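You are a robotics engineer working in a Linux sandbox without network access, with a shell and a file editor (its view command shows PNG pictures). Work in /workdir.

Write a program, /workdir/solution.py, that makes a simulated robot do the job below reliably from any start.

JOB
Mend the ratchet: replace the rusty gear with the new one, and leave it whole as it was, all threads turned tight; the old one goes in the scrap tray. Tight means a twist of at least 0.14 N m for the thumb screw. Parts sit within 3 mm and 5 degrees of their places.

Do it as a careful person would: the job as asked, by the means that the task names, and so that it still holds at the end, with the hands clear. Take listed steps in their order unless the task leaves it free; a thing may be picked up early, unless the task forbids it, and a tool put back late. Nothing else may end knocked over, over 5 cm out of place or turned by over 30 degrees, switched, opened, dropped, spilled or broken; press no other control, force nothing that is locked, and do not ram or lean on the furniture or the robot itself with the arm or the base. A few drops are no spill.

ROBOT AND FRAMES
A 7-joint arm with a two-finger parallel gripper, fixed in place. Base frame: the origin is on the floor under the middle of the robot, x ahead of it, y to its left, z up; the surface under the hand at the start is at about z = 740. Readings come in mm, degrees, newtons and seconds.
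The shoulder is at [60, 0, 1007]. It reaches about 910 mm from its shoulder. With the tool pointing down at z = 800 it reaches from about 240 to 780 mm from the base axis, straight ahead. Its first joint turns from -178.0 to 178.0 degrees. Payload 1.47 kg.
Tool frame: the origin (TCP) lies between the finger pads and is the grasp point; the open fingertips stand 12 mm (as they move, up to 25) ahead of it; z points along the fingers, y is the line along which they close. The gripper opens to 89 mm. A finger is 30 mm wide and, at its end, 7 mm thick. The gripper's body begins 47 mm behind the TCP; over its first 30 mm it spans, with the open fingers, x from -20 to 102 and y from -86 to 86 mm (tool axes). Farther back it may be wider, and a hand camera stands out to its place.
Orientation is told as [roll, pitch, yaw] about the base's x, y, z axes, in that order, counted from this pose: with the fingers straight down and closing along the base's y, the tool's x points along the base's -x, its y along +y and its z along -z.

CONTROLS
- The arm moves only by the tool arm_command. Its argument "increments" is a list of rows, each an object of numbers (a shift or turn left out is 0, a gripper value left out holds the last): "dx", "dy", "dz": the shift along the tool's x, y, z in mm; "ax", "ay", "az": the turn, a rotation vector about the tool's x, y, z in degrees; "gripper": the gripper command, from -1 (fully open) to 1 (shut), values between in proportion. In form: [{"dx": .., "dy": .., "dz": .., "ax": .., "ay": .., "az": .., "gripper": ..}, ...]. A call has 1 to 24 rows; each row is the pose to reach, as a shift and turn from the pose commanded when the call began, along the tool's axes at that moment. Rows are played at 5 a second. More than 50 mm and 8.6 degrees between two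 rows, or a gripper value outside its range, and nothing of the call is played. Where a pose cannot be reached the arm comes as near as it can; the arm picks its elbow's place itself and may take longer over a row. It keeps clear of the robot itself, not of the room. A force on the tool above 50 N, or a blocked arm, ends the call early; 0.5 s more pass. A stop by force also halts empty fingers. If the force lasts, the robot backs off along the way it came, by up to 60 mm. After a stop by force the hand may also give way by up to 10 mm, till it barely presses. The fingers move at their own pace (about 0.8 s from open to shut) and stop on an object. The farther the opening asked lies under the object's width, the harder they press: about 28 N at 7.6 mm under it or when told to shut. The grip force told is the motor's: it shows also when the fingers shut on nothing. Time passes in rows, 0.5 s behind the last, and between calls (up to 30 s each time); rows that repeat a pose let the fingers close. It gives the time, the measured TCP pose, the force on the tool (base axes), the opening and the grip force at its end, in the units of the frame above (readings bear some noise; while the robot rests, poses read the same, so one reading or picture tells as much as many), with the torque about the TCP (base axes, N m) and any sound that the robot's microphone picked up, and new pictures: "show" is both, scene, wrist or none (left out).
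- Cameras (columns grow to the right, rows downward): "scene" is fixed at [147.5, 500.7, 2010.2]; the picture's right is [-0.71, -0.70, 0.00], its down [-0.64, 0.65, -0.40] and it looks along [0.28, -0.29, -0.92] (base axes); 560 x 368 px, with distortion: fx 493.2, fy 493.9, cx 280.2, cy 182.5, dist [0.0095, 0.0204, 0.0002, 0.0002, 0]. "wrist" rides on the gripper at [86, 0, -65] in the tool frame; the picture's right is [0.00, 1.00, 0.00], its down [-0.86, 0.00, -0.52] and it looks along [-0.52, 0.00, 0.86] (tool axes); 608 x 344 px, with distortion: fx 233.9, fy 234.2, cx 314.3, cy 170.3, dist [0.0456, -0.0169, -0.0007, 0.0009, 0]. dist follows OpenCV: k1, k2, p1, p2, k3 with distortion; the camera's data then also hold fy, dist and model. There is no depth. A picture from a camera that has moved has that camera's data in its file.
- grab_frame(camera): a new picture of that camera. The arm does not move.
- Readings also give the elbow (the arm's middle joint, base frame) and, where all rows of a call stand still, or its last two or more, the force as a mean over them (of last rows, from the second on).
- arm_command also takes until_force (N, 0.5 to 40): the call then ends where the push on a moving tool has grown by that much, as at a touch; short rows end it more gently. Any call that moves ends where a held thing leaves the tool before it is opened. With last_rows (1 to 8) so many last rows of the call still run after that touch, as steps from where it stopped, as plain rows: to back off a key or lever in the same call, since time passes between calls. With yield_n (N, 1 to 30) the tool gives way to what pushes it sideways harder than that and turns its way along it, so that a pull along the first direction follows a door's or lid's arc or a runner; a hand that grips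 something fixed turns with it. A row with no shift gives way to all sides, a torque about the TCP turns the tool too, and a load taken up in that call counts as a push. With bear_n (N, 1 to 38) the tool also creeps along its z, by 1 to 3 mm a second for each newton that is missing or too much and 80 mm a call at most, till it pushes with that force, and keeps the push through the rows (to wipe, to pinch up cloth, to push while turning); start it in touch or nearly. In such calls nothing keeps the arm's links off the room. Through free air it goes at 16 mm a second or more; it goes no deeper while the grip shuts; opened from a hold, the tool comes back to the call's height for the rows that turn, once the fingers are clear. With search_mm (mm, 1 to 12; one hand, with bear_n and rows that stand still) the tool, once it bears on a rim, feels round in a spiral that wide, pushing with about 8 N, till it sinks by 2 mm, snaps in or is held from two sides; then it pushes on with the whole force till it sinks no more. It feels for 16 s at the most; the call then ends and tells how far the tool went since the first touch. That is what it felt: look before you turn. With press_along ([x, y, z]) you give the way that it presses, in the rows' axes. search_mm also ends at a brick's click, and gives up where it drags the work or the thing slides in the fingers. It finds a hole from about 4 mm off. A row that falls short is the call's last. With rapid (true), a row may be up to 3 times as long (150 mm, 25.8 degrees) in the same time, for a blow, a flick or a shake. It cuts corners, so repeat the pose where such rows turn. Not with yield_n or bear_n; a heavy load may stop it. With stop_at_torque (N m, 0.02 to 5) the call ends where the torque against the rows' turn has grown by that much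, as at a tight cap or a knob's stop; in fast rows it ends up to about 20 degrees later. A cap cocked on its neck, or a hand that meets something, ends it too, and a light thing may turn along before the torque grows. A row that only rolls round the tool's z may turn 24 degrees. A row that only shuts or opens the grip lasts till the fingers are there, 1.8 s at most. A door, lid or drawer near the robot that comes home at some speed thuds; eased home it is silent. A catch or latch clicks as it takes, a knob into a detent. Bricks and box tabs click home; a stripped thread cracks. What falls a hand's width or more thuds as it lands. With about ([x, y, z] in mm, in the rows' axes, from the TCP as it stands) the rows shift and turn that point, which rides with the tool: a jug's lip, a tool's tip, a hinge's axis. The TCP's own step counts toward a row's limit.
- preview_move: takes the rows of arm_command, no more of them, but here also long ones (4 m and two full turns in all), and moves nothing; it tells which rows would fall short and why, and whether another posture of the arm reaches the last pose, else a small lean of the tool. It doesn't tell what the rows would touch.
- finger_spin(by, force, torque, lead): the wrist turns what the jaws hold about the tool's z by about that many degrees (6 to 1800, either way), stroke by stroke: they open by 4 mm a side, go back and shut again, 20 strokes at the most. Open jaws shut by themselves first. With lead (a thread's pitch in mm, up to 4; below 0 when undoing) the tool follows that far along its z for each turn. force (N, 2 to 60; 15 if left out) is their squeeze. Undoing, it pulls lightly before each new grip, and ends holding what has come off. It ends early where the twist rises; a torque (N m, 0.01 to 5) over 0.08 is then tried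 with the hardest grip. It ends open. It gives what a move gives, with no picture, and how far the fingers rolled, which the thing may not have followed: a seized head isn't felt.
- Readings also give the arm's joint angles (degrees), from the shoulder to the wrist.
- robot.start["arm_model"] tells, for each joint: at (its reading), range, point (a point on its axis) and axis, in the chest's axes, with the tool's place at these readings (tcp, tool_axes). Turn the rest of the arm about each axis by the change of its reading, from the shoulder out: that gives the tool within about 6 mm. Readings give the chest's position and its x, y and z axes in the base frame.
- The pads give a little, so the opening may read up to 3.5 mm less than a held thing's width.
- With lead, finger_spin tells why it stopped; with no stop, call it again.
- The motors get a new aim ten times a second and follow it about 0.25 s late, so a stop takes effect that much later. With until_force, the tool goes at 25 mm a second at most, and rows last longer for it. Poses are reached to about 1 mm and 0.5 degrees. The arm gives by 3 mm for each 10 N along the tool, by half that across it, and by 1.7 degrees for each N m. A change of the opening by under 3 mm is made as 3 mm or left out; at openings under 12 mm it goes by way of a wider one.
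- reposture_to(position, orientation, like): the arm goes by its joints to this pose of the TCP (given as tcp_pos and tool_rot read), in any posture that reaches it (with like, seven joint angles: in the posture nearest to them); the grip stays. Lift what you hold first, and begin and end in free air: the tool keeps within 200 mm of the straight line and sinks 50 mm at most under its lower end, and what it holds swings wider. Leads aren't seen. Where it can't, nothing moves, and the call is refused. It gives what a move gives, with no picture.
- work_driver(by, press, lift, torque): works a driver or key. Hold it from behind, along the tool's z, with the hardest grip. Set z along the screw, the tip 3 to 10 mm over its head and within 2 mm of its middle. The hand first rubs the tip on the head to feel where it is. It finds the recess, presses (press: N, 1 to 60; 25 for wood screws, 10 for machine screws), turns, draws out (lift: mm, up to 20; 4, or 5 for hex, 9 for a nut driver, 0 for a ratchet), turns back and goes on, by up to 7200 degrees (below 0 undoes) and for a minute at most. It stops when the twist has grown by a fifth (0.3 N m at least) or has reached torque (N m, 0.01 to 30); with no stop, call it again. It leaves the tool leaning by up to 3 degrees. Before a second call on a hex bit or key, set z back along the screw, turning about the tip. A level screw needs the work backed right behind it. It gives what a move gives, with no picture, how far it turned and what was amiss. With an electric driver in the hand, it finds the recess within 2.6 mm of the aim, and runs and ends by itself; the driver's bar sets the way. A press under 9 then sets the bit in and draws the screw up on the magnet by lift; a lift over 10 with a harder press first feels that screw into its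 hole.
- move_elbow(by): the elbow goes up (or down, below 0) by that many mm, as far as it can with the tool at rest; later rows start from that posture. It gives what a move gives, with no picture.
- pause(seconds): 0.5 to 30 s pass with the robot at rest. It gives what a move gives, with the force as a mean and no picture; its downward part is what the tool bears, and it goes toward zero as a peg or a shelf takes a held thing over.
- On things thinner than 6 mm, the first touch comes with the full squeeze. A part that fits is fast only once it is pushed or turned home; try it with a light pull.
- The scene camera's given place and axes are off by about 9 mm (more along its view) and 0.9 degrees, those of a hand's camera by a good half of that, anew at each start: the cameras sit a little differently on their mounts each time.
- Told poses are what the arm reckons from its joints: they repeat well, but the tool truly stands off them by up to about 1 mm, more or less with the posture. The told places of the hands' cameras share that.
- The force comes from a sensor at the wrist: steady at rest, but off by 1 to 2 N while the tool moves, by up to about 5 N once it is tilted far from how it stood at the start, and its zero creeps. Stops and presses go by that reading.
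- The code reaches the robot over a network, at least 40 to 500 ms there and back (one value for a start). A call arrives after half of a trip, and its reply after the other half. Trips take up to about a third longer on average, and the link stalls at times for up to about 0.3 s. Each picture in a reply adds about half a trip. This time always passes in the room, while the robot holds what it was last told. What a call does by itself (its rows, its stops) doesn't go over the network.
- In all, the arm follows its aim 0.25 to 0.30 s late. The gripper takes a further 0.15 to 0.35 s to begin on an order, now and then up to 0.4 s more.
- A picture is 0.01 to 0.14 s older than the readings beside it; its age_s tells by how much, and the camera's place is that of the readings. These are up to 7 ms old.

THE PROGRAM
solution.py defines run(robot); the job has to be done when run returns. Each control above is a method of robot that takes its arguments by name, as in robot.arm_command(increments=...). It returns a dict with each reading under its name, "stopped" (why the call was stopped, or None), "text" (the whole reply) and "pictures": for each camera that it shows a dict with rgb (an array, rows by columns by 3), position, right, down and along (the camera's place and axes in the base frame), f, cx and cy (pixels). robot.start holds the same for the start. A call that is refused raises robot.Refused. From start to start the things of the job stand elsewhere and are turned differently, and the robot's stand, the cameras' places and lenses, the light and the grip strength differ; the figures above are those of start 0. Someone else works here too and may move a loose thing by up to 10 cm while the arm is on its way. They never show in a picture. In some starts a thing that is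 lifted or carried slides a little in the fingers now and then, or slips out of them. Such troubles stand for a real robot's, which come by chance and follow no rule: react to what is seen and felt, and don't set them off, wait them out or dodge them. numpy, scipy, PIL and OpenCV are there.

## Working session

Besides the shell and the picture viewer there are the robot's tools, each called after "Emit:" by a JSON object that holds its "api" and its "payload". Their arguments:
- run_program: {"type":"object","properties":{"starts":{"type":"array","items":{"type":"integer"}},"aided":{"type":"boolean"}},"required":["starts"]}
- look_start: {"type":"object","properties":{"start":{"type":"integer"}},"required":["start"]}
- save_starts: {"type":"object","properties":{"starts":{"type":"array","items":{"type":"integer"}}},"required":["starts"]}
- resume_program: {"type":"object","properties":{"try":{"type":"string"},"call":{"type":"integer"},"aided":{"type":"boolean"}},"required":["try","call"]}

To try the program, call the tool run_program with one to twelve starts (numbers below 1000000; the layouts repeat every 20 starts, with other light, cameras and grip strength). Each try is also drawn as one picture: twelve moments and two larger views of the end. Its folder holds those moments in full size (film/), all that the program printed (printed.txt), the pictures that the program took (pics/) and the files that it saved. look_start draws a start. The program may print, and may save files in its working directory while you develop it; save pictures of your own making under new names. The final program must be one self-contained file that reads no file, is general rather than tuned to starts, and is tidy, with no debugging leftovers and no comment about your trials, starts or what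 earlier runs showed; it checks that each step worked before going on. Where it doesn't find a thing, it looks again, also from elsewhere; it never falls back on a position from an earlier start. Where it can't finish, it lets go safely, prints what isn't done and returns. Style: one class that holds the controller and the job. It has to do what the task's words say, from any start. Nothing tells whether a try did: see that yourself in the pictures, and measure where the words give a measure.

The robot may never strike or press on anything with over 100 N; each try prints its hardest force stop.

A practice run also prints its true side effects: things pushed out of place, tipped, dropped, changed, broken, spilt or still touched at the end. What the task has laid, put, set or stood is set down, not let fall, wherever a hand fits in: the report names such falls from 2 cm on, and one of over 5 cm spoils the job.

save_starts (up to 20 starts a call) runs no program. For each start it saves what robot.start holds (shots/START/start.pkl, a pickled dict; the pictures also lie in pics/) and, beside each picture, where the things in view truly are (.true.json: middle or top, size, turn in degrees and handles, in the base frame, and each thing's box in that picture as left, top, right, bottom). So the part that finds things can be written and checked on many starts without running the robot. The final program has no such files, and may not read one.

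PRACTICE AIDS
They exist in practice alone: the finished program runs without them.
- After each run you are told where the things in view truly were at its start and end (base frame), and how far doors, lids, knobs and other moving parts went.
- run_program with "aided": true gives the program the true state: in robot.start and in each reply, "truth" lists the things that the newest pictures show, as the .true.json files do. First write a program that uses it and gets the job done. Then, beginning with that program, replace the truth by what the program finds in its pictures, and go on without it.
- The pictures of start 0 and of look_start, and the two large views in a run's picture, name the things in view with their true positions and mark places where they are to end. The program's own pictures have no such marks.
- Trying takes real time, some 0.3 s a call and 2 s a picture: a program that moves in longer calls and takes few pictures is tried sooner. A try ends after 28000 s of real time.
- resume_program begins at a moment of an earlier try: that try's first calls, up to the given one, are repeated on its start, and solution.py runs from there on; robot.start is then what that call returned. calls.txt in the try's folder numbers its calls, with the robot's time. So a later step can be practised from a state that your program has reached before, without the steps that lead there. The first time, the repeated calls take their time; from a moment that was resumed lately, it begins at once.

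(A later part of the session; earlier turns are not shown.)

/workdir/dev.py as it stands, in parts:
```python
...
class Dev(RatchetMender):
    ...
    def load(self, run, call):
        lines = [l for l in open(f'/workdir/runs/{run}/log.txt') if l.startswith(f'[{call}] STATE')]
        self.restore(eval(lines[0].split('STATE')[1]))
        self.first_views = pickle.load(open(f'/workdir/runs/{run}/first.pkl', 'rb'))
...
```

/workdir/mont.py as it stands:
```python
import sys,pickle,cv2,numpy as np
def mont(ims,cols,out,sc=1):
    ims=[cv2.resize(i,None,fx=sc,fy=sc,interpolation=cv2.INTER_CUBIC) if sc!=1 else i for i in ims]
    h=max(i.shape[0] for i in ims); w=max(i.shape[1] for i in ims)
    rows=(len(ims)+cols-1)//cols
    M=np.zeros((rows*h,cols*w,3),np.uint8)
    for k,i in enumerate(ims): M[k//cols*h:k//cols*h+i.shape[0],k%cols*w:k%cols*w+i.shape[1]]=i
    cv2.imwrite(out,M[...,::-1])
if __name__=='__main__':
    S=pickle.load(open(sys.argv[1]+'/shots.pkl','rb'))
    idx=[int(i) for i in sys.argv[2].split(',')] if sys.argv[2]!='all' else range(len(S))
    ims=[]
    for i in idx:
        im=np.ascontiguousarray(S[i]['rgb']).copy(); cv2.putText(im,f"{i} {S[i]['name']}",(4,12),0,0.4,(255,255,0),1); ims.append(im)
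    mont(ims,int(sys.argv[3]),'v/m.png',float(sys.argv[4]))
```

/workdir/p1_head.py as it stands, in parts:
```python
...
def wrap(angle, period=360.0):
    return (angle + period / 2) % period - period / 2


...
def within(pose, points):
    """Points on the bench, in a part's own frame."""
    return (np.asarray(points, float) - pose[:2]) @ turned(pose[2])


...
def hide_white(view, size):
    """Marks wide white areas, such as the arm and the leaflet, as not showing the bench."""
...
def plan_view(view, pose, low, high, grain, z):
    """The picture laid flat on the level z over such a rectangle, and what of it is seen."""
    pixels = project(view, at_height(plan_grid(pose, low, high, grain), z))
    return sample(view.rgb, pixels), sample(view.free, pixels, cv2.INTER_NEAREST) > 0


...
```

Emit:
{"api": "run_program", "payload": {"starts": [76,85,79,80,81,82,94,99], "aided": true}}

```text
start 76: the program ran to its end; ended at 2677 s after 1109 calls; force stops 0; side effects: none; picture: runs/028_start76/film.png
truly, at the start (base frame, mm): new gear middle [729.0, 158.0, 767.0], turned -12.0 degrees; cover plate middle [630.0, 83.0, 785.0], turned -90.0 degrees; thumb screw middle [630.0, 132.0, 791.0], turned -90.0 degrees; thumb screw middle [630.0, 38.0, 791.0], turned -90.0 degrees; rusty gear middle [630.0, 90.0, 786.0], turned -90.0 degrees; scrap tray top [637.0, 273.0, 744.0], turned -178.0 degrees; ratchet body middle [630.0, -83.0, 765.0], turned -90.0 degrees
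truly, at the end (base frame, mm): new gear middle [748.0, 130.0, 757.0], turned -180.0 degrees; cover plate middle [421.0, -108.0, 747.0], turned -90.0 degrees; thumb screw middle [516.0, -75.0, 768.0], turned -143.0 degrees; thumb screw middle [515.0, -135.0, 768.0], turned -102.0 degrees; rusty gear middle [637.0, 269.0, 771.0], turned -90.0 degrees; scrap tray top [637.0, 273.0, 744.0], turned -178.0 degrees; ratchet body middle [630.0, -83.0, 765.0], turned -90.0 degrees; scrap tray middle [637.0, 273.0, 752.0], turned -178.0 degrees; ratchet leaflet middle [882.0, 113.0, 873.0], turned -90.0 degrees
Trouble: the inner thumb screw isn't in the fingers.
Trouble: the new gear isn't in the fingers.
Trouble: the new gear can't be found.
Trouble: the new gear can't be found.
Trouble: the new gear can't be found.
Trouble: the new gear can't be found.
Trouble: the new gear can't be found.
Trouble: the new gear can't be found.
Trouble: the new gear can't be found.
Trouble: the new gear can't be found.
Trouble: the new gear can't be found.
Not done: fitting the new gear; putting the cover on; putting in the inner thumb screw; putting in the outer thumb screw; tightening the outer thumb screw; tightening the inner thumb screw.

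start 85: the program ran to its end; ended at 2196 s after 839 calls; force stops 0; side effects: none; picture: runs/028_start85/film.png
truly, at the start (base frame, mm): new gear middle [616.0, 75.0, 767.0], turned 131.0 degrees; cover plate middle [730.0, -68.0, 785.0], turned -90.0 degrees; thumb screw middle [730.0, -18.0, 791.0], turned -90.0 degrees; thumb screw middle [730.0, -112.0, 791.0], turned -90.0 degrees; rusty gear middle [730.0, -60.0, 786.0], turned -90.0 degrees; scrap tray top [780.0, 140.0, 744.0], turned -90.0 degrees; ratchet body middle [730.0, -233.0, 765.0], turned -90.0 degrees
truly, at the end (base frame, mm): new gear middle [730.0, -61.0, 786.0], turned -90.0 degrees; cover plate middle [730.0, -68.0, 785.0], turned -90.0 degrees; thumb screw middle [730.0, -18.0, 791.0], turned 10.0 degrees; thumb screw middle [730.0, -112.0, 791.0], turned -74.0 degrees; rusty gear middle [766.0, 116.0, 771.0], turned -90.0 degrees; scrap tray top [780.0, 140.0, 744.0], turned -90.0 degrees; ratchet body middle [730.0, -234.0, 765.0], turned -90.0 degrees; ratchet leaflet middle [952.0, -210.0, 873.0], turned -87.0 degrees; scrap tray middle [780.0, 140.0, 752.0], turned -90.0 degrees
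Trouble: the inner thumb screw isn't in the fingers.
Trouble: the new gear isn't in the fingers.
Trouble: the cover isn't as it was seen.
Trouble: the cover isn't in the fingers.
Trouble: the inner thumb screw isn't in the fingers.
Trouble: the outer thumb screw isn't in the fingers.
The ratchet is mended.

start 79: the program ran to its end; ended at 1878 s after 726 calls; force stops 0; side effects: none; picture: runs/028_start79/film.png
truly, at the start (base frame, mm): new gear middle [426.0, -314.0, 767.0], turned 145.0 degrees; cover plate middle [504.0, -458.0, 785.0], turned -135.0 degrees; thumb screw middle [539.0, -423.0, 791.0], turned -135.0 degrees; thumb screw middle [472.0, -489.0, 791.0], turned -135.0 degrees; rusty gear middle [509.0, -453.0, 786.0], turned -135.0 degrees; scrap tray top [640.0, -339.0, 744.0], turned 83.0 degrees; ratchet body middle [386.0, -575.0, 765.0], turned -135.0 degrees
truly, at the end (base frame, mm): new gear middle [508.0, -453.0, 786.0], turned 43.0 degrees; cover plate middle [503.0, -458.0, 785.0], turned -135.0 degrees; thumb screw middle [538.0, -423.0, 791.0], turned -179.0 degrees; thumb screw middle [472.0, -489.0, 791.0], turned 112.0 degrees; rusty gear middle [639.0, -342.0, 771.0], turned -135.0 degrees; scrap tray top [640.0, -339.0, 744.0], turned 83.0 degrees; ratchet body middle [386.0, -575.0, 765.0], turned -135.0 degrees; ratchet leaflet middle [556.0, -733.0, 873.0], turned -138.0 degrees; scrap tray middle [640.0, -339.0, 752.0], turned 83.0 degrees
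Trouble: the inner thumb screw isn't in the fingers.
Trouble: the new gear isn't in the fingers.
Trouble: the cover isn't in the fingers.
Trouble: the inner thumb screw isn't in the fingers.
Trouble: the outer thumb screw isn't in the fingers.
The ratchet is mended.

start 80: the program ran to its end; ended at 2840 s after 1119 calls; force stops 0; side effects: none; picture: runs/028_start80/film.png
truly, at the start (base frame, mm): new gear middle [524.0, 116.0, 767.0], turned 5.0 degrees; cover plate middle [630.0, 183.0, 785.0], turned -90.0 degrees; thumb screw middle [630.0, 232.0, 791.0], turned -90.0 degrees; thumb screw middle [630.0, 138.0, 791.0], turned -90.0 degrees; rusty gear middle [630.0, 190.0, 786.0], turned -90.0 degrees; scrap tray top [462.0, 342.0, 744.0], turned 152.0 degrees; ratchet body middle [630.0, 17.0, 765.0], turned -90.0 degrees; ratchet leaflet middle [826.0, 39.0, 873.0], turned -92.0 degrees
truly, at the end (base frame, mm): new gear middle [564.0, 125.0, 763.0], turned -99.0 degrees; cover plate middle [420.0, -8.0, 747.0], turned -90.0 degrees; thumb screw middle [515.0, 26.0, 768.0], turned -141.0 degrees; thumb screw middle [514.0, -35.0, 768.0], turned 11.0 degrees; rusty gear middle [461.0, 340.0, 771.0], turned -90.0 degrees; scrap tray top [462.0, 342.0, 744.0], turned 152.0 degrees; ratchet body middle [630.0, 17.0, 765.0], turned -90.0 degrees; ratchet leaflet middle [826.0, 39.0, 873.0], turned -92.0 degrees; scrap tray middle [462.0, 342.0, 752.0], turned 152.0 degrees
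Trouble: the inner thumb screw isn't in the fingers.
Trouble: the new gear isn't in the fingers.
Trouble: the new gear can't be found.
Trouble: the new gear can't be found.
Trouble: the new gear can't be found.
Trouble: the new gear can't be found.
Trouble: the new gear can't be found.
Trouble: the new gear can't be found.
Trouble: the new gear can't be found.
Trouble: the new gear can't be found.
Trouble: the new gear can't be found.
Not done: fitting the new gear; putting the cover on; putting in the inner thumb screw; putting in the outer thumb screw; tightening the outer thumb screw; tightening the inner thumb screw.

start 81: the program ran to its end; ended at 2957 s after 1289 calls; force stops 0; side effects: none; picture: runs/028_start81/film.png
truly, at the start (base frame, mm): new gear middle [484.0, 71.0, 767.0], turned 70.0 degrees; cover plate middle [680.0, -67.0, 785.0], turned -90.0 degrees; thumb screw middle [680.0, -18.0, 791.0], turned -90.0 degrees; thumb screw middle [680.0, -112.0, 791.0], turned -90.0 degrees; rusty gear middle [680.0, -60.0, 786.0], turned -90.0 degrees; scrap tray top [730.0, 140.0, 744.0], turned -90.0 degrees
truly, at the end (base frame, mm): new gear middle [679.0, -60.0, 786.0], turned 180.0 degrees; cover plate middle [680.0, -68.0, 785.0], turned -90.0 degrees; thumb screw middle [680.0, -18.0, 791.0], turned -102.0 degrees; thumb screw middle [680.0, -112.0, 791.0], turned -143.0 degrees; rusty gear middle [730.0, 141.0, 771.0], turned -90.0 degrees; scrap tray top [730.0, 140.0, 744.0], turned -90.0 degrees; ratchet body middle [680.0, -233.0, 765.0], turned -90.0 degrees; ratchet leaflet middle [872.0, -170.0, 873.0], turned -91.0 degrees; scrap tray middle [730.0, 140.0, 752.0], turned -90.0 degrees
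Trouble: the inner thumb screw isn't in the fingers.
Trouble: the cover isn't in the fingers.
Trouble: the new gear isn't in the fingers.
Trouble: the new gear isn't in the fingers.
Trouble: the new gear doesn't sit in the ratchet.
Trouble: the new gear doesn't go in.
Trouble: the cover isn't in the fingers.
Trouble: the inner thumb screw isn't in the fingers.
Trouble: the outer thumb screw isn't in the fingers.
The ratchet is mended.

start 82: the program ran to its end; ended at 2412 s after 896 calls; force stops 0; side effects: none; picture: runs/028_start82/film.png
truly, at the start (base frame, mm): new gear middle [469.0, 134.0, 767.0], turned -24.0 degrees; cover plate middle [680.0, 33.0, 785.0], turned -90.0 degrees; thumb screw middle [680.0, 82.0, 791.0], turned -90.0 degrees; thumb screw middle [680.0, -12.0, 791.0], turned -90.0 degrees; rusty gear middle [680.0, 40.0, 786.0], turned -90.0 degrees; scrap tray top [692.0, 228.0, 744.0], turned -64.0 degrees; ratchet body middle [680.0, -133.0, 765.0], turned -90.0 degrees
truly, at the end (base frame, mm): new gear middle [680.0, 40.0, 786.0], turned 1.0 degrees; cover plate middle [680.0, 32.0, 785.0], turned -90.0 degrees; thumb screw middle [680.0, 82.0, 791.0], turned -177.0 degrees; thumb screw middle [680.0, -12.0, 791.0], turned 54.0 degrees; rusty gear middle [696.0, 208.0, 771.0], turned -90.0 degrees; scrap tray top [692.0, 228.0, 744.0], turned -64.0 degrees; ratchet body middle [680.0, -134.0, 765.0], turned -90.0 degrees; ratchet leaflet middle [884.0, -133.0, 873.0], turned -86.0 degrees; scrap tray middle [692.0, 228.0, 752.0], turned -64.0 degrees
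Trouble: the inner thumb screw isn't in the fingers.
Trouble: the inner thumb screw isn't in the fingers.
Trouble: the inner thumb screw isn't in the fingers.
Trouble: the rusty gear isn't in the fingers.
Trouble: the new gear isn't in the fingers.
Trouble: the cover isn't in the fingers.
Trouble: the inner thumb screw isn't in the fingers.
Trouble: the outer thumb screw isn't in the fingers.
The ratchet is mended.

start 94: the program ran to its end; ended at 2944 s after 1204 calls; force stops 0; side effects: none; picture: runs/028_start94/film.png
truly, at the start (base frame, mm): new gear middle [546.0, -70.0, 767.0], turned -109.0 degrees; cover plate middle [680.0, -118.0, 785.0], turned -90.0 degrees; thumb screw middle [680.0, -68.0, 791.0], turned -90.0 degrees; thumb screw middle [680.0, -162.0, 791.0], turned -90.0 degrees; rusty gear middle [680.0, -110.0, 786.0], turned -90.0 degrees; scrap tray top [730.0, 90.0, 744.0], turned -90.0 degrees; yellow t-shirt middle [723.0, 329.0, 772.0], its own corners (two of the hem, then the upper outer ends) [[644.0, 325.0, 741.0], [716.0, 333.0, 741.0], [772.0, 231.0, 741.0], [668.0, 406.0, 741.0]], the middle of its top edge [807.0, 307.0, 745.0], 20% lying open; scrap tray middle [730.0, 90.0, 752.0], turned -90.0 degrees
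truly, at the end (base frame, mm): new gear middle [517.0, -11.0, 759.0], turned 124.0 degrees; cover plate middle [472.0, -308.0, 747.0], turned -90.0 degrees; thumb screw middle [565.0, -275.0, 768.0], turned -172.0 degrees; thumb screw middle [566.0, -335.0, 768.0], turned -102.0 degrees; rusty gear middle [730.0, 88.0, 771.0], turned -90.0 degrees; scrap tray top [730.0, 90.0, 744.0], turned -90.0 degrees; ratchet body middle [680.0, -284.0, 765.0], turned -90.0 degrees; ratchet leaflet middle [874.0, -243.0, 873.0], turned -93.0 degrees; scrap tray middle [730.0, 90.0, 752.0], turned -90.0 degrees
Trouble: the inner thumb screw isn't in the fingers.
Trouble: the inner thumb screw isn't in the fingers.
Trouble: the new gear isn't in the fingers.
Trouble: the new gear can't be found.
Trouble: the new gear can't be found.
Trouble: the new gear can't be found.
Trouble: the new gear can't be found.
Trouble: the new gear can't be found.
Trouble: the new gear can't be found.
Trouble: the new gear can't be found.
Trouble: the new gear can't be found.
Trouble: the new gear can't be found.
Not done: fitting the new gear; putting the cover on; putting in the inner thumb screw; putting in the outer thumb screw; tightening the outer thumb screw; tightening the inner thumb screw.

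start 99: the program ran to its end; ended at 4128 s after 1965 calls; force stops 0; side effects: none; picture: runs/028_start99/film.png
truly, at the start (base frame, mm): new gear middle [426.0, -314.0, 767.0], turned 145.0 degrees; cover plate middle [504.0, -458.0, 785.0], turned -135.0 degrees; thumb screw middle [539.0, -423.0, 791.0], turned -135.0 degrees; thumb screw middle [472.0, -489.0, 791.0], turned -135.0 degrees; rusty gear middle [509.0, -453.0, 786.0], turned -135.0 degrees; scrap tray top [640.0, -339.0, 744.0], turned 83.0 degrees
truly, at the end (base frame, mm): new gear middle [510.0, -452.0, 786.0], turned -45.0 degrees; cover plate middle [505.0, -458.0, 785.0], turned -129.0 degrees; thumb screw middle [585.0, -411.0, 750.0], turned 58.0 degrees; thumb screw middle [316.0, -416.0, 748.0], turned 104.0 degrees; rusty gear middle [646.0, -342.0, 771.0], turned -131.0 degrees; scrap tray top [647.0, -340.0, 744.0], turned 87.0 degrees; scrap tray middle [647.0, -340.0, 752.0], turned 87.0 degrees; ratchet body middle [386.0, -575.0, 765.0], turned -135.0 degrees; ratchet leaflet middle [556.0, -733.0, 873.0], turned -138.0 degrees; yellow t-shirt middle [850.0, -173.0, 772.0], its own corners (two of the hem, then the upper outer ends) [[791.0, -120.0, 741.0], [848.0, -165.0, 741.0], [815.0, -277.0, 741.0], [866.0, -79.0, 741.0]], the middle of its top edge [893.0, -247.0, 745.0], 20% lying open
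Trouble: the inner thumb screw isn't in the fingers.
Trouble: the inner thumb screw isn't in the fingers.
Trouble: the cover isn't in the fingers.
Trouble: the rusty gear doesn't reach the tray's floor.
Trouble: the new gear isn't in the fingers.
Trouble: the cover isn't in the fingers.
Trouble: the inner thumb screw isn't in the fingers.
Trouble: the outer thumb screw isn't in the fingers.
Trouble: the outer thumb screw isn't in the fingers.
Trouble: the outer thumb screw isn't as it was seen.
Trouble: the outer thumb screw isn't in the fingers.
Trouble: the outer thumb screw isn't in the fingers.
Trouble: the outer thumb screw isn't in the fingers.
Trouble: the outer thumb screw isn't in the fingers.
Trouble: the outer thumb screw isn't in the fingers.
Trouble: the outer thumb screw isn't in the fingers.
Trouble: the outer thumb screw isn't in the fingers.
Trouble: the outer thumb screw isn't in the fingers.
Trouble: the outer thumb screw isn't as it was seen.
Not done: tightening the outer thumb screw; tightening the inner thumb screw.
```

```bash
cd /workdir; cat > sm.sh <<'E'
grep -v STATE runs/$1/log.txt | awk -v a=${2:-0} -v b=${3:-9999} '{n=$1; gsub(/[^0-9]/,"",n); if (n+0>=a && n+0<=b) print}' | grep -E "^\[|left the tool" | grep -v -E "clutter|in hand|room|  match" | awk '/TRUTH/{t=substr($0,index($0,"TRUTH")); if (t==p) next; p=t} {print}' | sed -e 's/np.float64//g' -e 's/TRUTH//' -e 's/thumb screw/scr/' -e 's/\.0\b//g' -e 's/(\(-*[0-9]*\)\.[0-9]\{6,\})/\1/' -e 's/arm_command.*stopped/stopped/' -e 's/array//g' | cut -c1-${4:-150}
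E
for r in 76 80 94; do echo == $r; sh sm.sh 028_start$r 0 9999 330 | sed -n '/DROP the new/,$p' | head -19; done
```

```text
== 76
[245] DROP the new gear 0.95
[245] TROUBLE fit_new_gear the new gear isn't in the fingers
[246]     new gear [([748, 130, 757], -180, 110)]
[251] body [629.82  90.18 270.02] 0.97
[259] study [-0.05 -0.29] 0.37 [630.55 115.64 773.85] 105
[269] leads [-0.05 -0.29] [([ 1., -7.]), ([27., 31.]), ([-43.,   3.]), ([-17.,  41.]), ([ 47., -11.]), ([-61.,  75.]), ([-19.,  95.]), ([-79., 117.]), ([-37., 137.]), ([ 151., -207.]), ([-175.,    5.]), ([ 167., -115.]), ([ 243., -207.]), ([ 229., -115.]), ([ 197., -207.])]
[276] study [ 1. -7.] 0.33 [630.59 115.74 773.94] 105.78
[284] study [27. 31.] 0.31 [643.27  99.12 758.4 ] 23.28
[292] study [-43.   3.] 0.32 [630.24 117.54 781.82] 112.3
[300] study [-17.  41.] 0.29 [667.77 164.12 796.88] 116.81
[308] study [ 47. -11.] 0.35 [622.4   28.26 801.15] 112.39
[316] study [-61.  75.] 0.39 [720.74 129.82 759.71] 64.09
[324] study [-19.  95.] 0.4 [739.48 130.29 759.66] 69.26
[332] study [-79. 117.] 0.37 [735.92 129.46 740.96] 1.29
[340] study [0. 0.] 0.31 [624.86 134.45 799.07] 108.45
[340] TROUBLE fit_new_gear the new gear can't be found
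[344] body [629.99  90.07 269.98] 0.96
[352] study [-0.16 -0.46] 0.3 [622.27 124.87 793.59] 113.41
[362] leads [-0.16 -0.46] [([ 1., -7.]), ([27., 31.]), ([-43.,   3.]), ([-17.,  41.]), ([ 47., -11.]), ([-61.,  75.]), ([-19.,  95.]), ([-79., 117.]), ([-37., 137.]), ([-141.,  -25.]), ([ 151., -207.]), ([-175.,    5.]), ([ 165., -115.]), ([ 243., -207.]), ([ 229., -117.]), ([ 197., -209.])]
== 80
[254] DROP the new gear 1.1
[254] TROUBLE fit_new_gear the new gear isn't in the fingers
[255]     new gear [([564, 125, 763], -99, 130)]
[259] body [629.2  190.   270.22] 0.94
[267] study [-0.04 -0.08] 0.32 [630.42 215.67 781.55] 65.85
[277] leads [-0.04 -0.08] [([-1., -5.]), ([27., 31.]), ([-17.,  41.]), ([-45.,   5.]), ([ 45., -11.]), ([-31., -39.]), ([ 43., -69.]), ([ 79., -41.]), ([  73., -103.]), ([109., -75.]), ([ 113., -125.]), ([-105., -147.]), ([ 165., -117.]), ([-145., -169.]), ([ 247., -209.]), ([ 227., -117.]), ([ 155., -209.]), ([ 201., -209.])]
[284] study [-1. -5.] 0.32 [588.62 251.44 776.61] 117.37
[292] study [27. 31.] 0.28 [611.78 193.33 760.31] 28.83
[300] study [-17.  41.] 0.32 [671.69 232.65 768.97] 103.02
[308] study [-45.   5.] 0.32 [596.42 267.67 758.55] 67.25
[316] study [ 45. -11.] 0.35 [583.1  120.84 767.72] 106.19
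[324] study [-31. -39.] 0.32 [598.74 261.98 762.09] 99.58
[332] study [ 43. -69.] 0.36 [585.63 136.   750.15] 33.78
[340] study [ 79. -41.] 0.43 [588.01 126.26 766.67] 104.27
[348] study [0. 0.] 0.33 [622.88 227.7  762.99] 31.22
[348] TROUBLE fit_new_gear the new gear can't be found
[352] body [628.94 189.93 270.22] 0.96
[360] study [-0.11  0.18] 0.32 [621.76 227.64 761.61] 30.06
[370] leads [-0.11  0.18] [([-1., -5.]), ([-11.,  39.]), ([-45.,   5.]), ([45., -9.]), ([35., 35.]), ([ 41., -69.]), ([ 77., -41.]), ([  73., -103.]), ([109., -73.]), ([ 113., -125.]), ([-105., -145.]), ([ 153., -209.]), ([ 167., -117.]), ([ 245., -207.]), ([-145., -167.]), ([ 227., -117.]), ([ 199., -209.])]
== 94
[331] DROP the new gear 1.12
[331] TROUBLE fit_new_gear the new gear isn't in the fingers
[332]     new gear [([517, -11, 759], 124, 105)]
[336] body [ 681.24 -110.56  270.  ] 0.97
[344] study [-1.17  0.21] 0.37 [673.   -74.75 795.82] 115.53
[354] leads [-1.17  0.21] [([-1., -5.]), ([27., 31.]), ([-17.,  41.]), ([-45.,   5.]), ([ 45., -11.]), ([-31., -39.]), ([  -5., -121.]), ([ -49., -131.]), ([-153.,   39.]), ([ -95., -159.]), ([ -65., -193.]), ([-139., -169.]), ([ 151., -209.]), ([-197.,   49.]), ([ 173., -249.]), ([ 167., -117.]), ([ 243., -207.]), ([ 219., -247
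[361] study [-1. -5.] 0.33 [674.38 -71.49 761.15] 31.22
[369] study [27. 31.] 0.31 [696.79 -89.01 793.2 ] 106.28
[377] study [-17.  41.] 0.32 [712.62 -36.45 766.46] 100.21
[385] study [-45.   5.] 0.36 [720.99 -38.63 792.41] 105.62
[396] study [ 45. -11.] 0.32 [ 666.14 -108.58  764.52] 27.58
[404] study [-31. -39.] 0.37 [647.67 -39.48 769.66] 108.62
[412] study [  -5. -121.] 0.28 [ 612.06 -113.3   775.83] 27.4
[420] study [ -49. -131.] 0.41 [504.15 -39.92 780.65] 108.74
[431] study [0. 0.] 0.29 [674.28 -74.65 794.4 ] 113.15
[431] TROUBLE fit_new_gear the new gear can't be found
[435] body [ 681.31 -110.77  269.95] 0.96
[443] study [-1.38  0.14] 0.32 [671.5  -60.62 811.66] 108.34
[453] leads [-1.38  0.14] [([-1., -5.]), ([27., 31.]), ([-17.,  41.]), ([-45.,   5.]), ([ 45., -11.]), ([-31., -39.]), ([  -5., -123.]), ([ -49., -133.]), ([-155.,   31.]), ([ -95., -157.]), ([ -65., -191.]), ([-139., -167.]), ([-197.,   49.]), ([ 167., -117.]), ([ 247., -207.]), ([ 227., -117.]), ([ 155., -207.]), ([ 201., -207
```

```bash
cd /workdir && sh sm.sh 028_start99 0 9999 170 | sed -n '/DONE fit_new_gear/,$p' | awk '/study/{ if ($0 !~ /\] 0\.[5-9]/) next} /leads/{next} {print}' | head -110
```

```text
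[570] DONE fit_new_gear
[572] body [ 508.75 -452.73  224.92] 0.97
[574] spot the cover [ 226.77 -439.01  225.23] 0.92
[574]     cover plate [([221, -444, 747], -135, 0)]
[583]     cover plate [([221, -444, 748], -135, 0)]
[587] DROP the cover 0.71
[587] TROUBLE fit_cover the cover isn't in the fingers
[588]     cover plate [([369, -463, 758], -114, 16)]
[644] study [ 85. -61.] 0.84 [ 370.   -456.45  749.03] 16.28
[658]     cover plate [([504, -459, 828], -135, 0)]
[660]     cover plate [([503, -458, 826], -135, 0)]
[668] lowered [ 509.04 -452.54   38.09] 38
[668]     cover plate [([504, -458, 786], -135, 0)]
[673] spot the cover [ 509.7  -452.59  224.67] 0.78
[673]     cover plate [([504, -458, 785], -135, 0)]
[673] cover off by [0.8  0.3  1.08 0.02]
[673] DONE fit_cover
[675] spot the inner scr [ 268.8  -529.88    0.16] 1
[675]     scr [([312, -489, 768], 153, 0), ([269, -530, 768], -169, 0)]
[686] DROP the inner scr 0.52
[686] TROUBLE start_screw the inner scr isn't in the fingers
[687]     scr [([312, -489, 768], 153, 0), ([313, -521, 760], -169, 0)]
[696] study [51.4  -0.23] 0.52 [ 519.24 -440.26  772.69] 39.32
[745] study [-125.    1.] 0.5 [ 649.22 -356.78  744.62] 80.62
[772] study [ 153. -123.] 0.59 [ 315.21 -513.3   741.16] 14.41
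[788]     scr [([312, -489, 768], 153, 0), ([314, -521, 760], -169, 4)]
[792]     scr [([312, -489, 768], 153, 0), ([470, -492, 840], 145, 14)]
[794]     scr [([312, -489, 768], 153, 0), ([470, -492, 811], 145, 14)]
[796] lowered [ 472.45 -489.43   42.56] 37
[796]     scr [([312, -489, 768], 153, 0), ([470, -492, 803], 145, 14)]
[797] searched [ 470.03 -491.66   30.96]
[797]     scr [([312, -489, 768], 153, 0), ([465, -497, 794], 143, 35)]
[799] DONE start_screw
[801] spot the outer scr [ 311.72 -489.05  224.92] 1
[801]     scr [([312, -489, 768], 153, 0), ([316, -416, 748], 104, 75)]
[810]     scr [([312, -489, 768], 153, 1), ([316, -416, 748], 104, 75)]
[814] DROP the outer scr 0.02
[814] TROUBLE start_screw the outer scr isn't in the fingers
[815]     scr [([486, -383, 748], 13, 75), ([316, -416, 748], 104, 75)]
[849] study [-37. -67.] 0.76 [ 473.   -398.11  742.61] 76.35
[853] side grip 82.82 [ 480.82 -377.22  766.1 ] (-45, ([ 0.,  0., -0.])) 21 41.98 90 False
[857] side hold [ -9.1    0.   -23.68   0.    90.     0.  ]
[859]     scr [([485, -383, 748], 9, 77), ([316, -416, 748], 104, 75)]
[868] lowered [ 120.08 -544.42   -6.15] 0
[868]     scr [([122, -543, 749], -125, 77), ([316, -416, 748], 104, 75)]
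[881] study [ 339.96 -209.51] 0.51 [ 111.06 -521.13  755.17] 99.87
[898] study [ 347. -203.] 0.73 [ 118.95 -524.99  738.99] 71.38
[898]     scr [([122, -543, 748], -125, 76), ([316, -416, 748], 104, 75)]
[902] side grip 38.07 [ 122.19 -556.22  770.08] (95, ([24.87,  2.58, -0.  ])) 21 21 46.38 True
[907] side hold [-14.8    0.   -42.01   0.    46.38   0.  ]
[909]     scr [([121, -543, 748], -126, 76), ([316, -416, 748], 104, 75)]
[921] lowered [ 310.41 -487.72   20.41] 8
[921]     scr [([308, -487, 780], -12, 5), ([316, -416, 748], 104, 75)]
[922] searched [ 310.52 -486.32   13.52]
[922]     scr [([301, -486, 778], -14, 35), ([316, -416, 748], 104, 75)]
[927] spot the outer scr [ 308.33 -486.03  359.58] 0.42
[927]   or 0.46 [ 303.33 -439.65   -5.83] 0.57
[927]     scr [([373, -488, 748], -12, 75), ([316, -416, 748], 104, 75)]
[935] study [ 164.08 -116.18] 0.51 [ 327.41 -481.58  759.28] 104.64
[952] study [133. -81.] 0.82 [ 391.88 -490.69  741.93] 73.92
[956] side grip 37.16 [ 360.25 -486.99  770.08] (-6, ([ -2.91, -24.83,   0.  ])) 21 21 48.92 True
[963] side hold [-17.46   0.   -39.12   0.    48.92   0.  ]
[965]     scr [([374, -489, 748], -9, 75), ([316, -416, 748], 104, 75)]
[978] lowered [ 311.1  -488.76    9.13] 8
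[978]     scr [([311, -488, 769], 179, 1), ([316, -416, 748], 104, 75)]
[983] spot the outer scr [ 310.83 -488.24  359.88] 1
[983]     scr [([311, -488, 768], 179, 0), ([316, -416, 748], 104, 75)]
[989]     scr [([310, -488, 768], 179, 0), ([316, -416, 748], 104, 75)]
    #992 stopped in row 6: the held thing left the tool; the commanded pose is now the measured one
[992] TROUBLE start_screw the outer scr isn't in the fingers
[993]     scr [([423, -396, 748], -8, 75), ([316, -416, 748], 104, 75)]
[995]     scr [([424, -394, 748], -73, 75), ([316, -416, 748], 104, 75)]
[1019] study [ 21. -95.] 0.82 [ 406.63 -386.07  741.87] 75.01
[1023] side grip 60.02 [ 436.54 -399.64  766.1 ] (155, ([0., 0., 0.])) 21 21 75.01 False
[1027] side hold [-33.28   0.   -24.31   0.    75.01   0.  ]
[1037] lowered [ 120.06 -544.     -0.79] 0
[1037]     scr [([139, -544, 748], -49, 76), ([316, -416, 748], 104, 75)]
[1047] study [ 339.68 -209.82] 0.75 [ 119.62 -544.22  742.29] 75.82
[1047]     scr [([139, -545, 748], -40, 76), ([316, -416, 748], 104, 75)]
[1051] side grip 39.33 [ 151.75 -545.08  770.08] (178, ([ 0.67, 24.99, -0.  ])) 21 21 50.82 True
[1055] side hold [-17.13   0.   -38.62   0.    50.82   0.  ]
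[1057]     scr [([139, -545, 748], -41, 76), ([316, -416, 748], 104, 75)]
[1066] lowered [ 310.8  -488.1    10.02] 8
[1066]     scr [([310, -488, 768], -11, 2), ([316, -416, 748], 104, 75)]
[1071] spot the outer scr [ 309.93 -488.35  359.88] 1
[1071]     scr [([310, -488, 768], -11, 0), ([316, -416, 748], 104, 75)]
[1081]     scr [([539, -422, 839], -11, 0), ([316, -416, 748], 104, 75)]
[1083]     scr [([539, -422, 812], -11, 0), ([316, -416, 748], 104, 75)]
[1088] lowered [ 539.44 -423.16   42.9 ] 37
[1088]     scr [([540, -423, 803], -11, 0), ([316, -416, 748], 104, 75)]
[1089] searched [ 540.57 -419.13   37.3 ]
[1089]     scr [([540, -420, 798], -11, 4), ([316, -416, 748], 104, 75)]
[1091] DONE start_screw
[1096]     scr [([582, -410, 755], 22, 104), ([316, -416, 748], 104, 75)]
[1096] TROUBLE tighten the outer scr isn't as it was seen
[1107] study [-42.  -0.] 0.67 [ 564.11 -402.79  757.69] 102.83
[1111] side grip 254.23 [ 585.11 -405.19  791.7 ] (67, ([23.08, -9.6 , -0.  ])) 21 41.91 90 False
[1115] side hold [ 19.75   0.   -27.94   0.    90.     0.  ]
[1117]     scr [([584, -411, 753], 23, 99), ([316, -416, 748], 104, 75)]
[1117] TROUBLE tighten the outer scr isn't in the fingers
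[1130] study [-82.03  22.28] 0.64 [ 565.96 -402.29  754.65] 98.63
[1147] study [-83.  27.] 0.59 [ 601.65 -417.76  742.68] 31.42
[1155] study [-115.   -5.] 0.52 [ 567.67 -399.76  766.3 ] 118.4
[1163] study [-51.  -9.] 0.53 [ 591.82 -417.35  741.19] 36.41
[1171] study [-153.  -31.] 0.5 [ 631.77 -325.61  779.49] 170.74
[1179] study [-175.   83.] 0.52 [ 697.94 -384.02  740.52] 42.09
[1215] side grip 271.59 [ 586.5  -405.85  791.7 ] (67, ([23.08, -9.6 , -0.  ])) 21 41.65 90 False
[1219] side hold [ 19.8    0.   -31.41   0.    90.     0.  ]
[1221]     scr [([584, -410, 749], 84, 85), ([316, -416, 748], 104, 75)]
[1221] TROUBLE tighten the outer scr isn't in the fingers
```

```bash
cd /workdir && sh lg.sh 028_start99 783 795 150 | grep -E "in hand|SLID"; cat t6.py | head -40; cat > h2.py <<'E'
import pickle,sys,cv2,numpy as np
S=pickle.load(open(f'runs/{sys.argv[1]}/shots.pkl','rb'))
a,b=int(sys.argv[2]),int(sys.argv[3])
ims=[s['rgb'] for s in S if a<=int(s['name'].split()[0])<=b]
print(len(ims))
while len(ims)%2: ims.append(ims[0]*0)
cv2.imwrite('v/m.png',np.vstack([np.hstack(ims[i:i+2]) for i in range(0,len(ims),2)])[...,::-1])
E
python3 h2.py 028_start76 317 332
```

```text
[786] in hand the inner scr (3, 1.5, 3, 0.5, 4, 2) [  2.35  -0.05 -52.73  -0.15 -10.13   0.78] 0.6
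[788] in hand the inner scr (3, 1.5, 3, 0.5, 4, 2) [  5.67  -0.   -51.22  -0.   -13.65   1.  ] 0.84
[792] in hand the inner scr (0, 0, 0, 0, 0, 0) [  5.67  -0.   -51.22  -0.   -13.65   1.  ] 0.88
[794] in hand the inner scr (0, 0, 0, 0, 0, 0) [  5.67  -0.   -51.22  -0.   -13.65   1.  ] 0.88
from p1_head import *
from mont import mont
from t4 import overlay
import pickle
np.set_printoptions(precision=2,suppress=True,linewidth=200)
UP=np.diag([1.,-1,-1])
def seen_from(view,place,axes):
    return SimpleNamespace(**{**vars(view),'place':(view.place-place)@axes,'axes':axes.T@view.axes})
def near(e,c=0.3): return e[e[:,3]>c]
def V(d,hide=True):
    v=mounted(make_view(d),d['mount'])
    return hide_fingers(v,d['tcp'],d['axes'],d['w']) if hide else v
def inh(v,d,x):
    G=d['axes']@UP
    return seen_from(v,d['tcp']+G@x[:3],G@Rotation.from_rotvec(x[3:6],degrees=True).as_matrix())
def screw(p):
    return np.vstack([rim(disc(0,0,p[0],60),40,40),near(rim(disc(0,0,p[1],60),p[2],40),.45),near(rim(disc(0,0,p[3],60),p[4],30),.1),near(rim(disc(0,0,p[5],60),0,20),.1)])
if __name__=='__main__':
  ims=[]
  for r in ('runs/008_start13','runs/008_start2','runs/008_start3'):
    S=pickle.load(open(r+'/shots.pkl','rb'))
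    for i in (10,11,17,18):
        d=S[i]; v=V(d,False)
        tz=[t for t in d['truth'] if t['name']=='thumb screw' and t['centre'][2]>815][0]
        z=tz['foot_top_z'][0]-d['tcp'][2]
        g=np.r_[0,0,z,0,0,0,9.6,10.3,26,6.5,12,3]
        x,sh=fit_edges(lambda x:[(inh(v,d,x),screw(x[6:]))],g,np.r_[3,1,.3,.3,3,.1,1,1,5,2,.3,.3],(6,4,3,2))
        print(r,i,round(z,1),x,np.round(sh,2),tz['tilt'])
        ims.append(overlay(inh(v,d,x),screw(x[6:]),50,4))
  mont(ims,4,'v/m.png')
6
```

View /workdir/v/m.png

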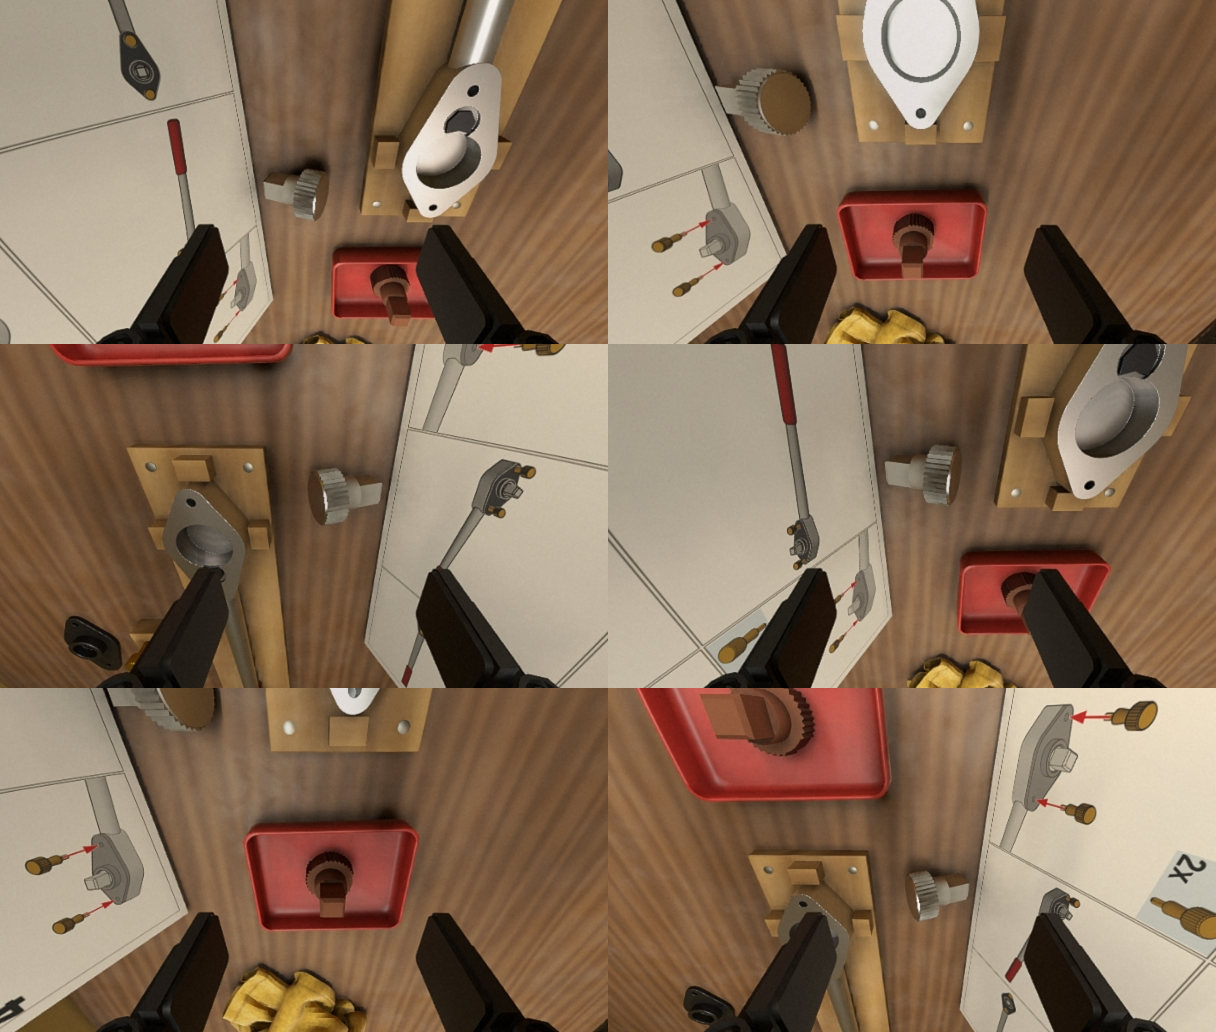

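```bash
cd /workdir && cat > h3.py <<'E'
from p1_head import *
import pickle,glob
np.set_printoptions(precision=1,suppress=True,linewidth=200)
def leaflet(view,ratchet,bench):
    view=SimpleNamespace(**{**vars(view),'free':view.free.copy()})
    low,high=(-120,60),(300,220)
    _,seen=plan_view(view,ratchet,low,high,4,bench)
    white=seen&~plan_view(hide_white(view,9),ratchet,low,high,4,bench)[1]
    cols=np.flatnonzero(white.sum(0)>5)
    u,v=low[0]+4*cols+2,low[1]+4*white.argmax(0)[cols]+2
    if len(cols)<20: return None
    fit=least_squares(lambda x:x[0]+x[1]*u-v,[np.median(v),0],loss='cauchy',f_scale=3).x
    return fit[0],np.degrees(fit[1]),len(cols),np.mean(np.abs(fit[0]+fit[1]*u-v)<5)
for r in sorted(glob.glob('runs/02[68]_*')):
    V=pickle.load(open(r+'/first.pkl','rb'))
    st=eval([l for l in open(r+'/log.txt') if 'STATE' in l][1].split('STATE')[1]); R=np.array(st['ratchet'])
    S=pickle.load(open(r+'/shots.pkl','rb'))
    T=[t for s in S for t in (s['truth'] or []) if 'leaflet' in t['name']][0]
    c=within(R,T['centre'][:2]); a=wrap(T['yaw']-R[2])
    print(r[5:],'mid',c,'turn',round(a),'mid line at u=0',round(c[1]-c[0]*np.tan(np.radians(a))),[np.array(leaflet(v,R,st['bench']) or 0) for v in (V[0],V[2])])
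E
python3 h3.py
```

```text
026_start61 mid [111.2 191.6] turn -1 mid line at u=0 194 [array([97.1,  0.4, 54. ,  0.9]), array([94.1, -0. , 97. ,  0.9])]
026_start62 mid [173.8 204. ] turn 4 mid line at u=0 192 [array([95.2,  4. , 41. ,  0.8]), array([94.5,  4.3, 93. ,  0.8])]
026_start63 mid [130.5 243.7] turn 2 mid line at u=0 239 [array([146.2,   2.6,  48. ,   0.9]), array([144.1,   4.3,  96. ,   0.8])]
026_start64 mid [121.8 238.5] turn 0 mid line at u=0 239 [array([141.9,  -0.7,  51. ,   0.6]), array([142.1,   0.3,  95. ,   0.9])]
026_start66 mid [ 94.3 245.6] turn -1 mid line at u=0 247 [array([152.1,  -1.6,  54. ,   1. ]), array([151.5,  -0.9,  97. ,   1. ])]
026_start67 mid [141.3 235.3] turn 2 mid line at u=0 231 [array([135.7,   1.8,  46. ,   0.9]), array([135.1,   2.2,  95. ,   0.8])]
026_start68 mid [-36.1 230.2] turn 3 mid line at u=0 232 [array([135.7,   3.8,  54. ,   1. ]), array([134.6,   3.5,  75. ,   0.9])]
026_start69 mid [ 61.3 229.7] turn -4 mid line at u=0 234 [array([138.7,  -3.9,  53. ,   1. ]), array([136.8,  -3.7,  94. ,   0.9])]
026_start70 mid [ 21.4 209.5] turn -7 mid line at u=0 212 [array([115.8,  -6.2,  51. ,   1. ]), array([113.9,  -6.4,  86. ,   0.9])]
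026_start71 mid [142.8 223.2] turn -4 mid line at u=0 234 [array([137. ,  -4.4,  47. ,   0.9]), array([135.5,  -3.6,  94. ,   0.9])]
026_start72 mid [151.6 225.5] turn 4 mid line at u=0 215 [array([118.4,   3. ,  39. ,   0.8]), array([117.6,   4.7,  89. ,   0.8])]
026_start73 mid [ 92.4 237.8] turn 4 mid line at u=0 232 [array([136.8,   4.3,  52. ,   0.8]), array([135. ,   4.4,  92. ,   0.9])]
028_start76 mid [-22.7 252. ] turn 0 mid line at u=0 252 [array([157.8,   0.3,  54. ,   0.9]), array([157.3,   0.6,  77. ,   1. ])]
028_start79 mid [164.8 231.8] turn -3 mid line at u=0 240 [array([145.4,  -3.3,  42. ,   0.9]), array([145.7,  -3.3,  90. ,   0.9])]
028_start80 mid [151.9 195.9] turn -2 mid line at u=0 202 [array([62.1,  0.1, 54. ,  0.6]), array([102.5,  -1.1,  97. ,   0.8])]
028_start81 mid [106.  194.4] turn 0 mid line at u=0 195 [array([94.3, -0.5, 54. ,  0.9]), array([97.2, -0.6, 96. ,  0.9])]
028_start82 mid [174.2 203.3] turn 4 mid line at u=0 192 [array([95.6,  4.4, 38. ,  0.8]), array([95.8,  4.1, 91. ,  0.8])]
028_start85 mid [150.9 221.3] turn 3 mid line at u=0 214 [array([118.1,   2.5,  46. ,   0.8]), array([116.1,   3.2,  97. ,   0.8])]
028_start94 mid [133.5 192.8] turn -3 mid line at u=0 200 [array([104.8,  -2.7,  54. ,   0.9]), array([104.1,  -2.6,  96. ,   0.9])]
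028_start99 mid [165.1 231.2] turn -3 mid line at u=0 240 [array([146.5,  -3.6,  42. ,   0.9]), array([145.3,  -3. ,  89. ,   0.9])]
```

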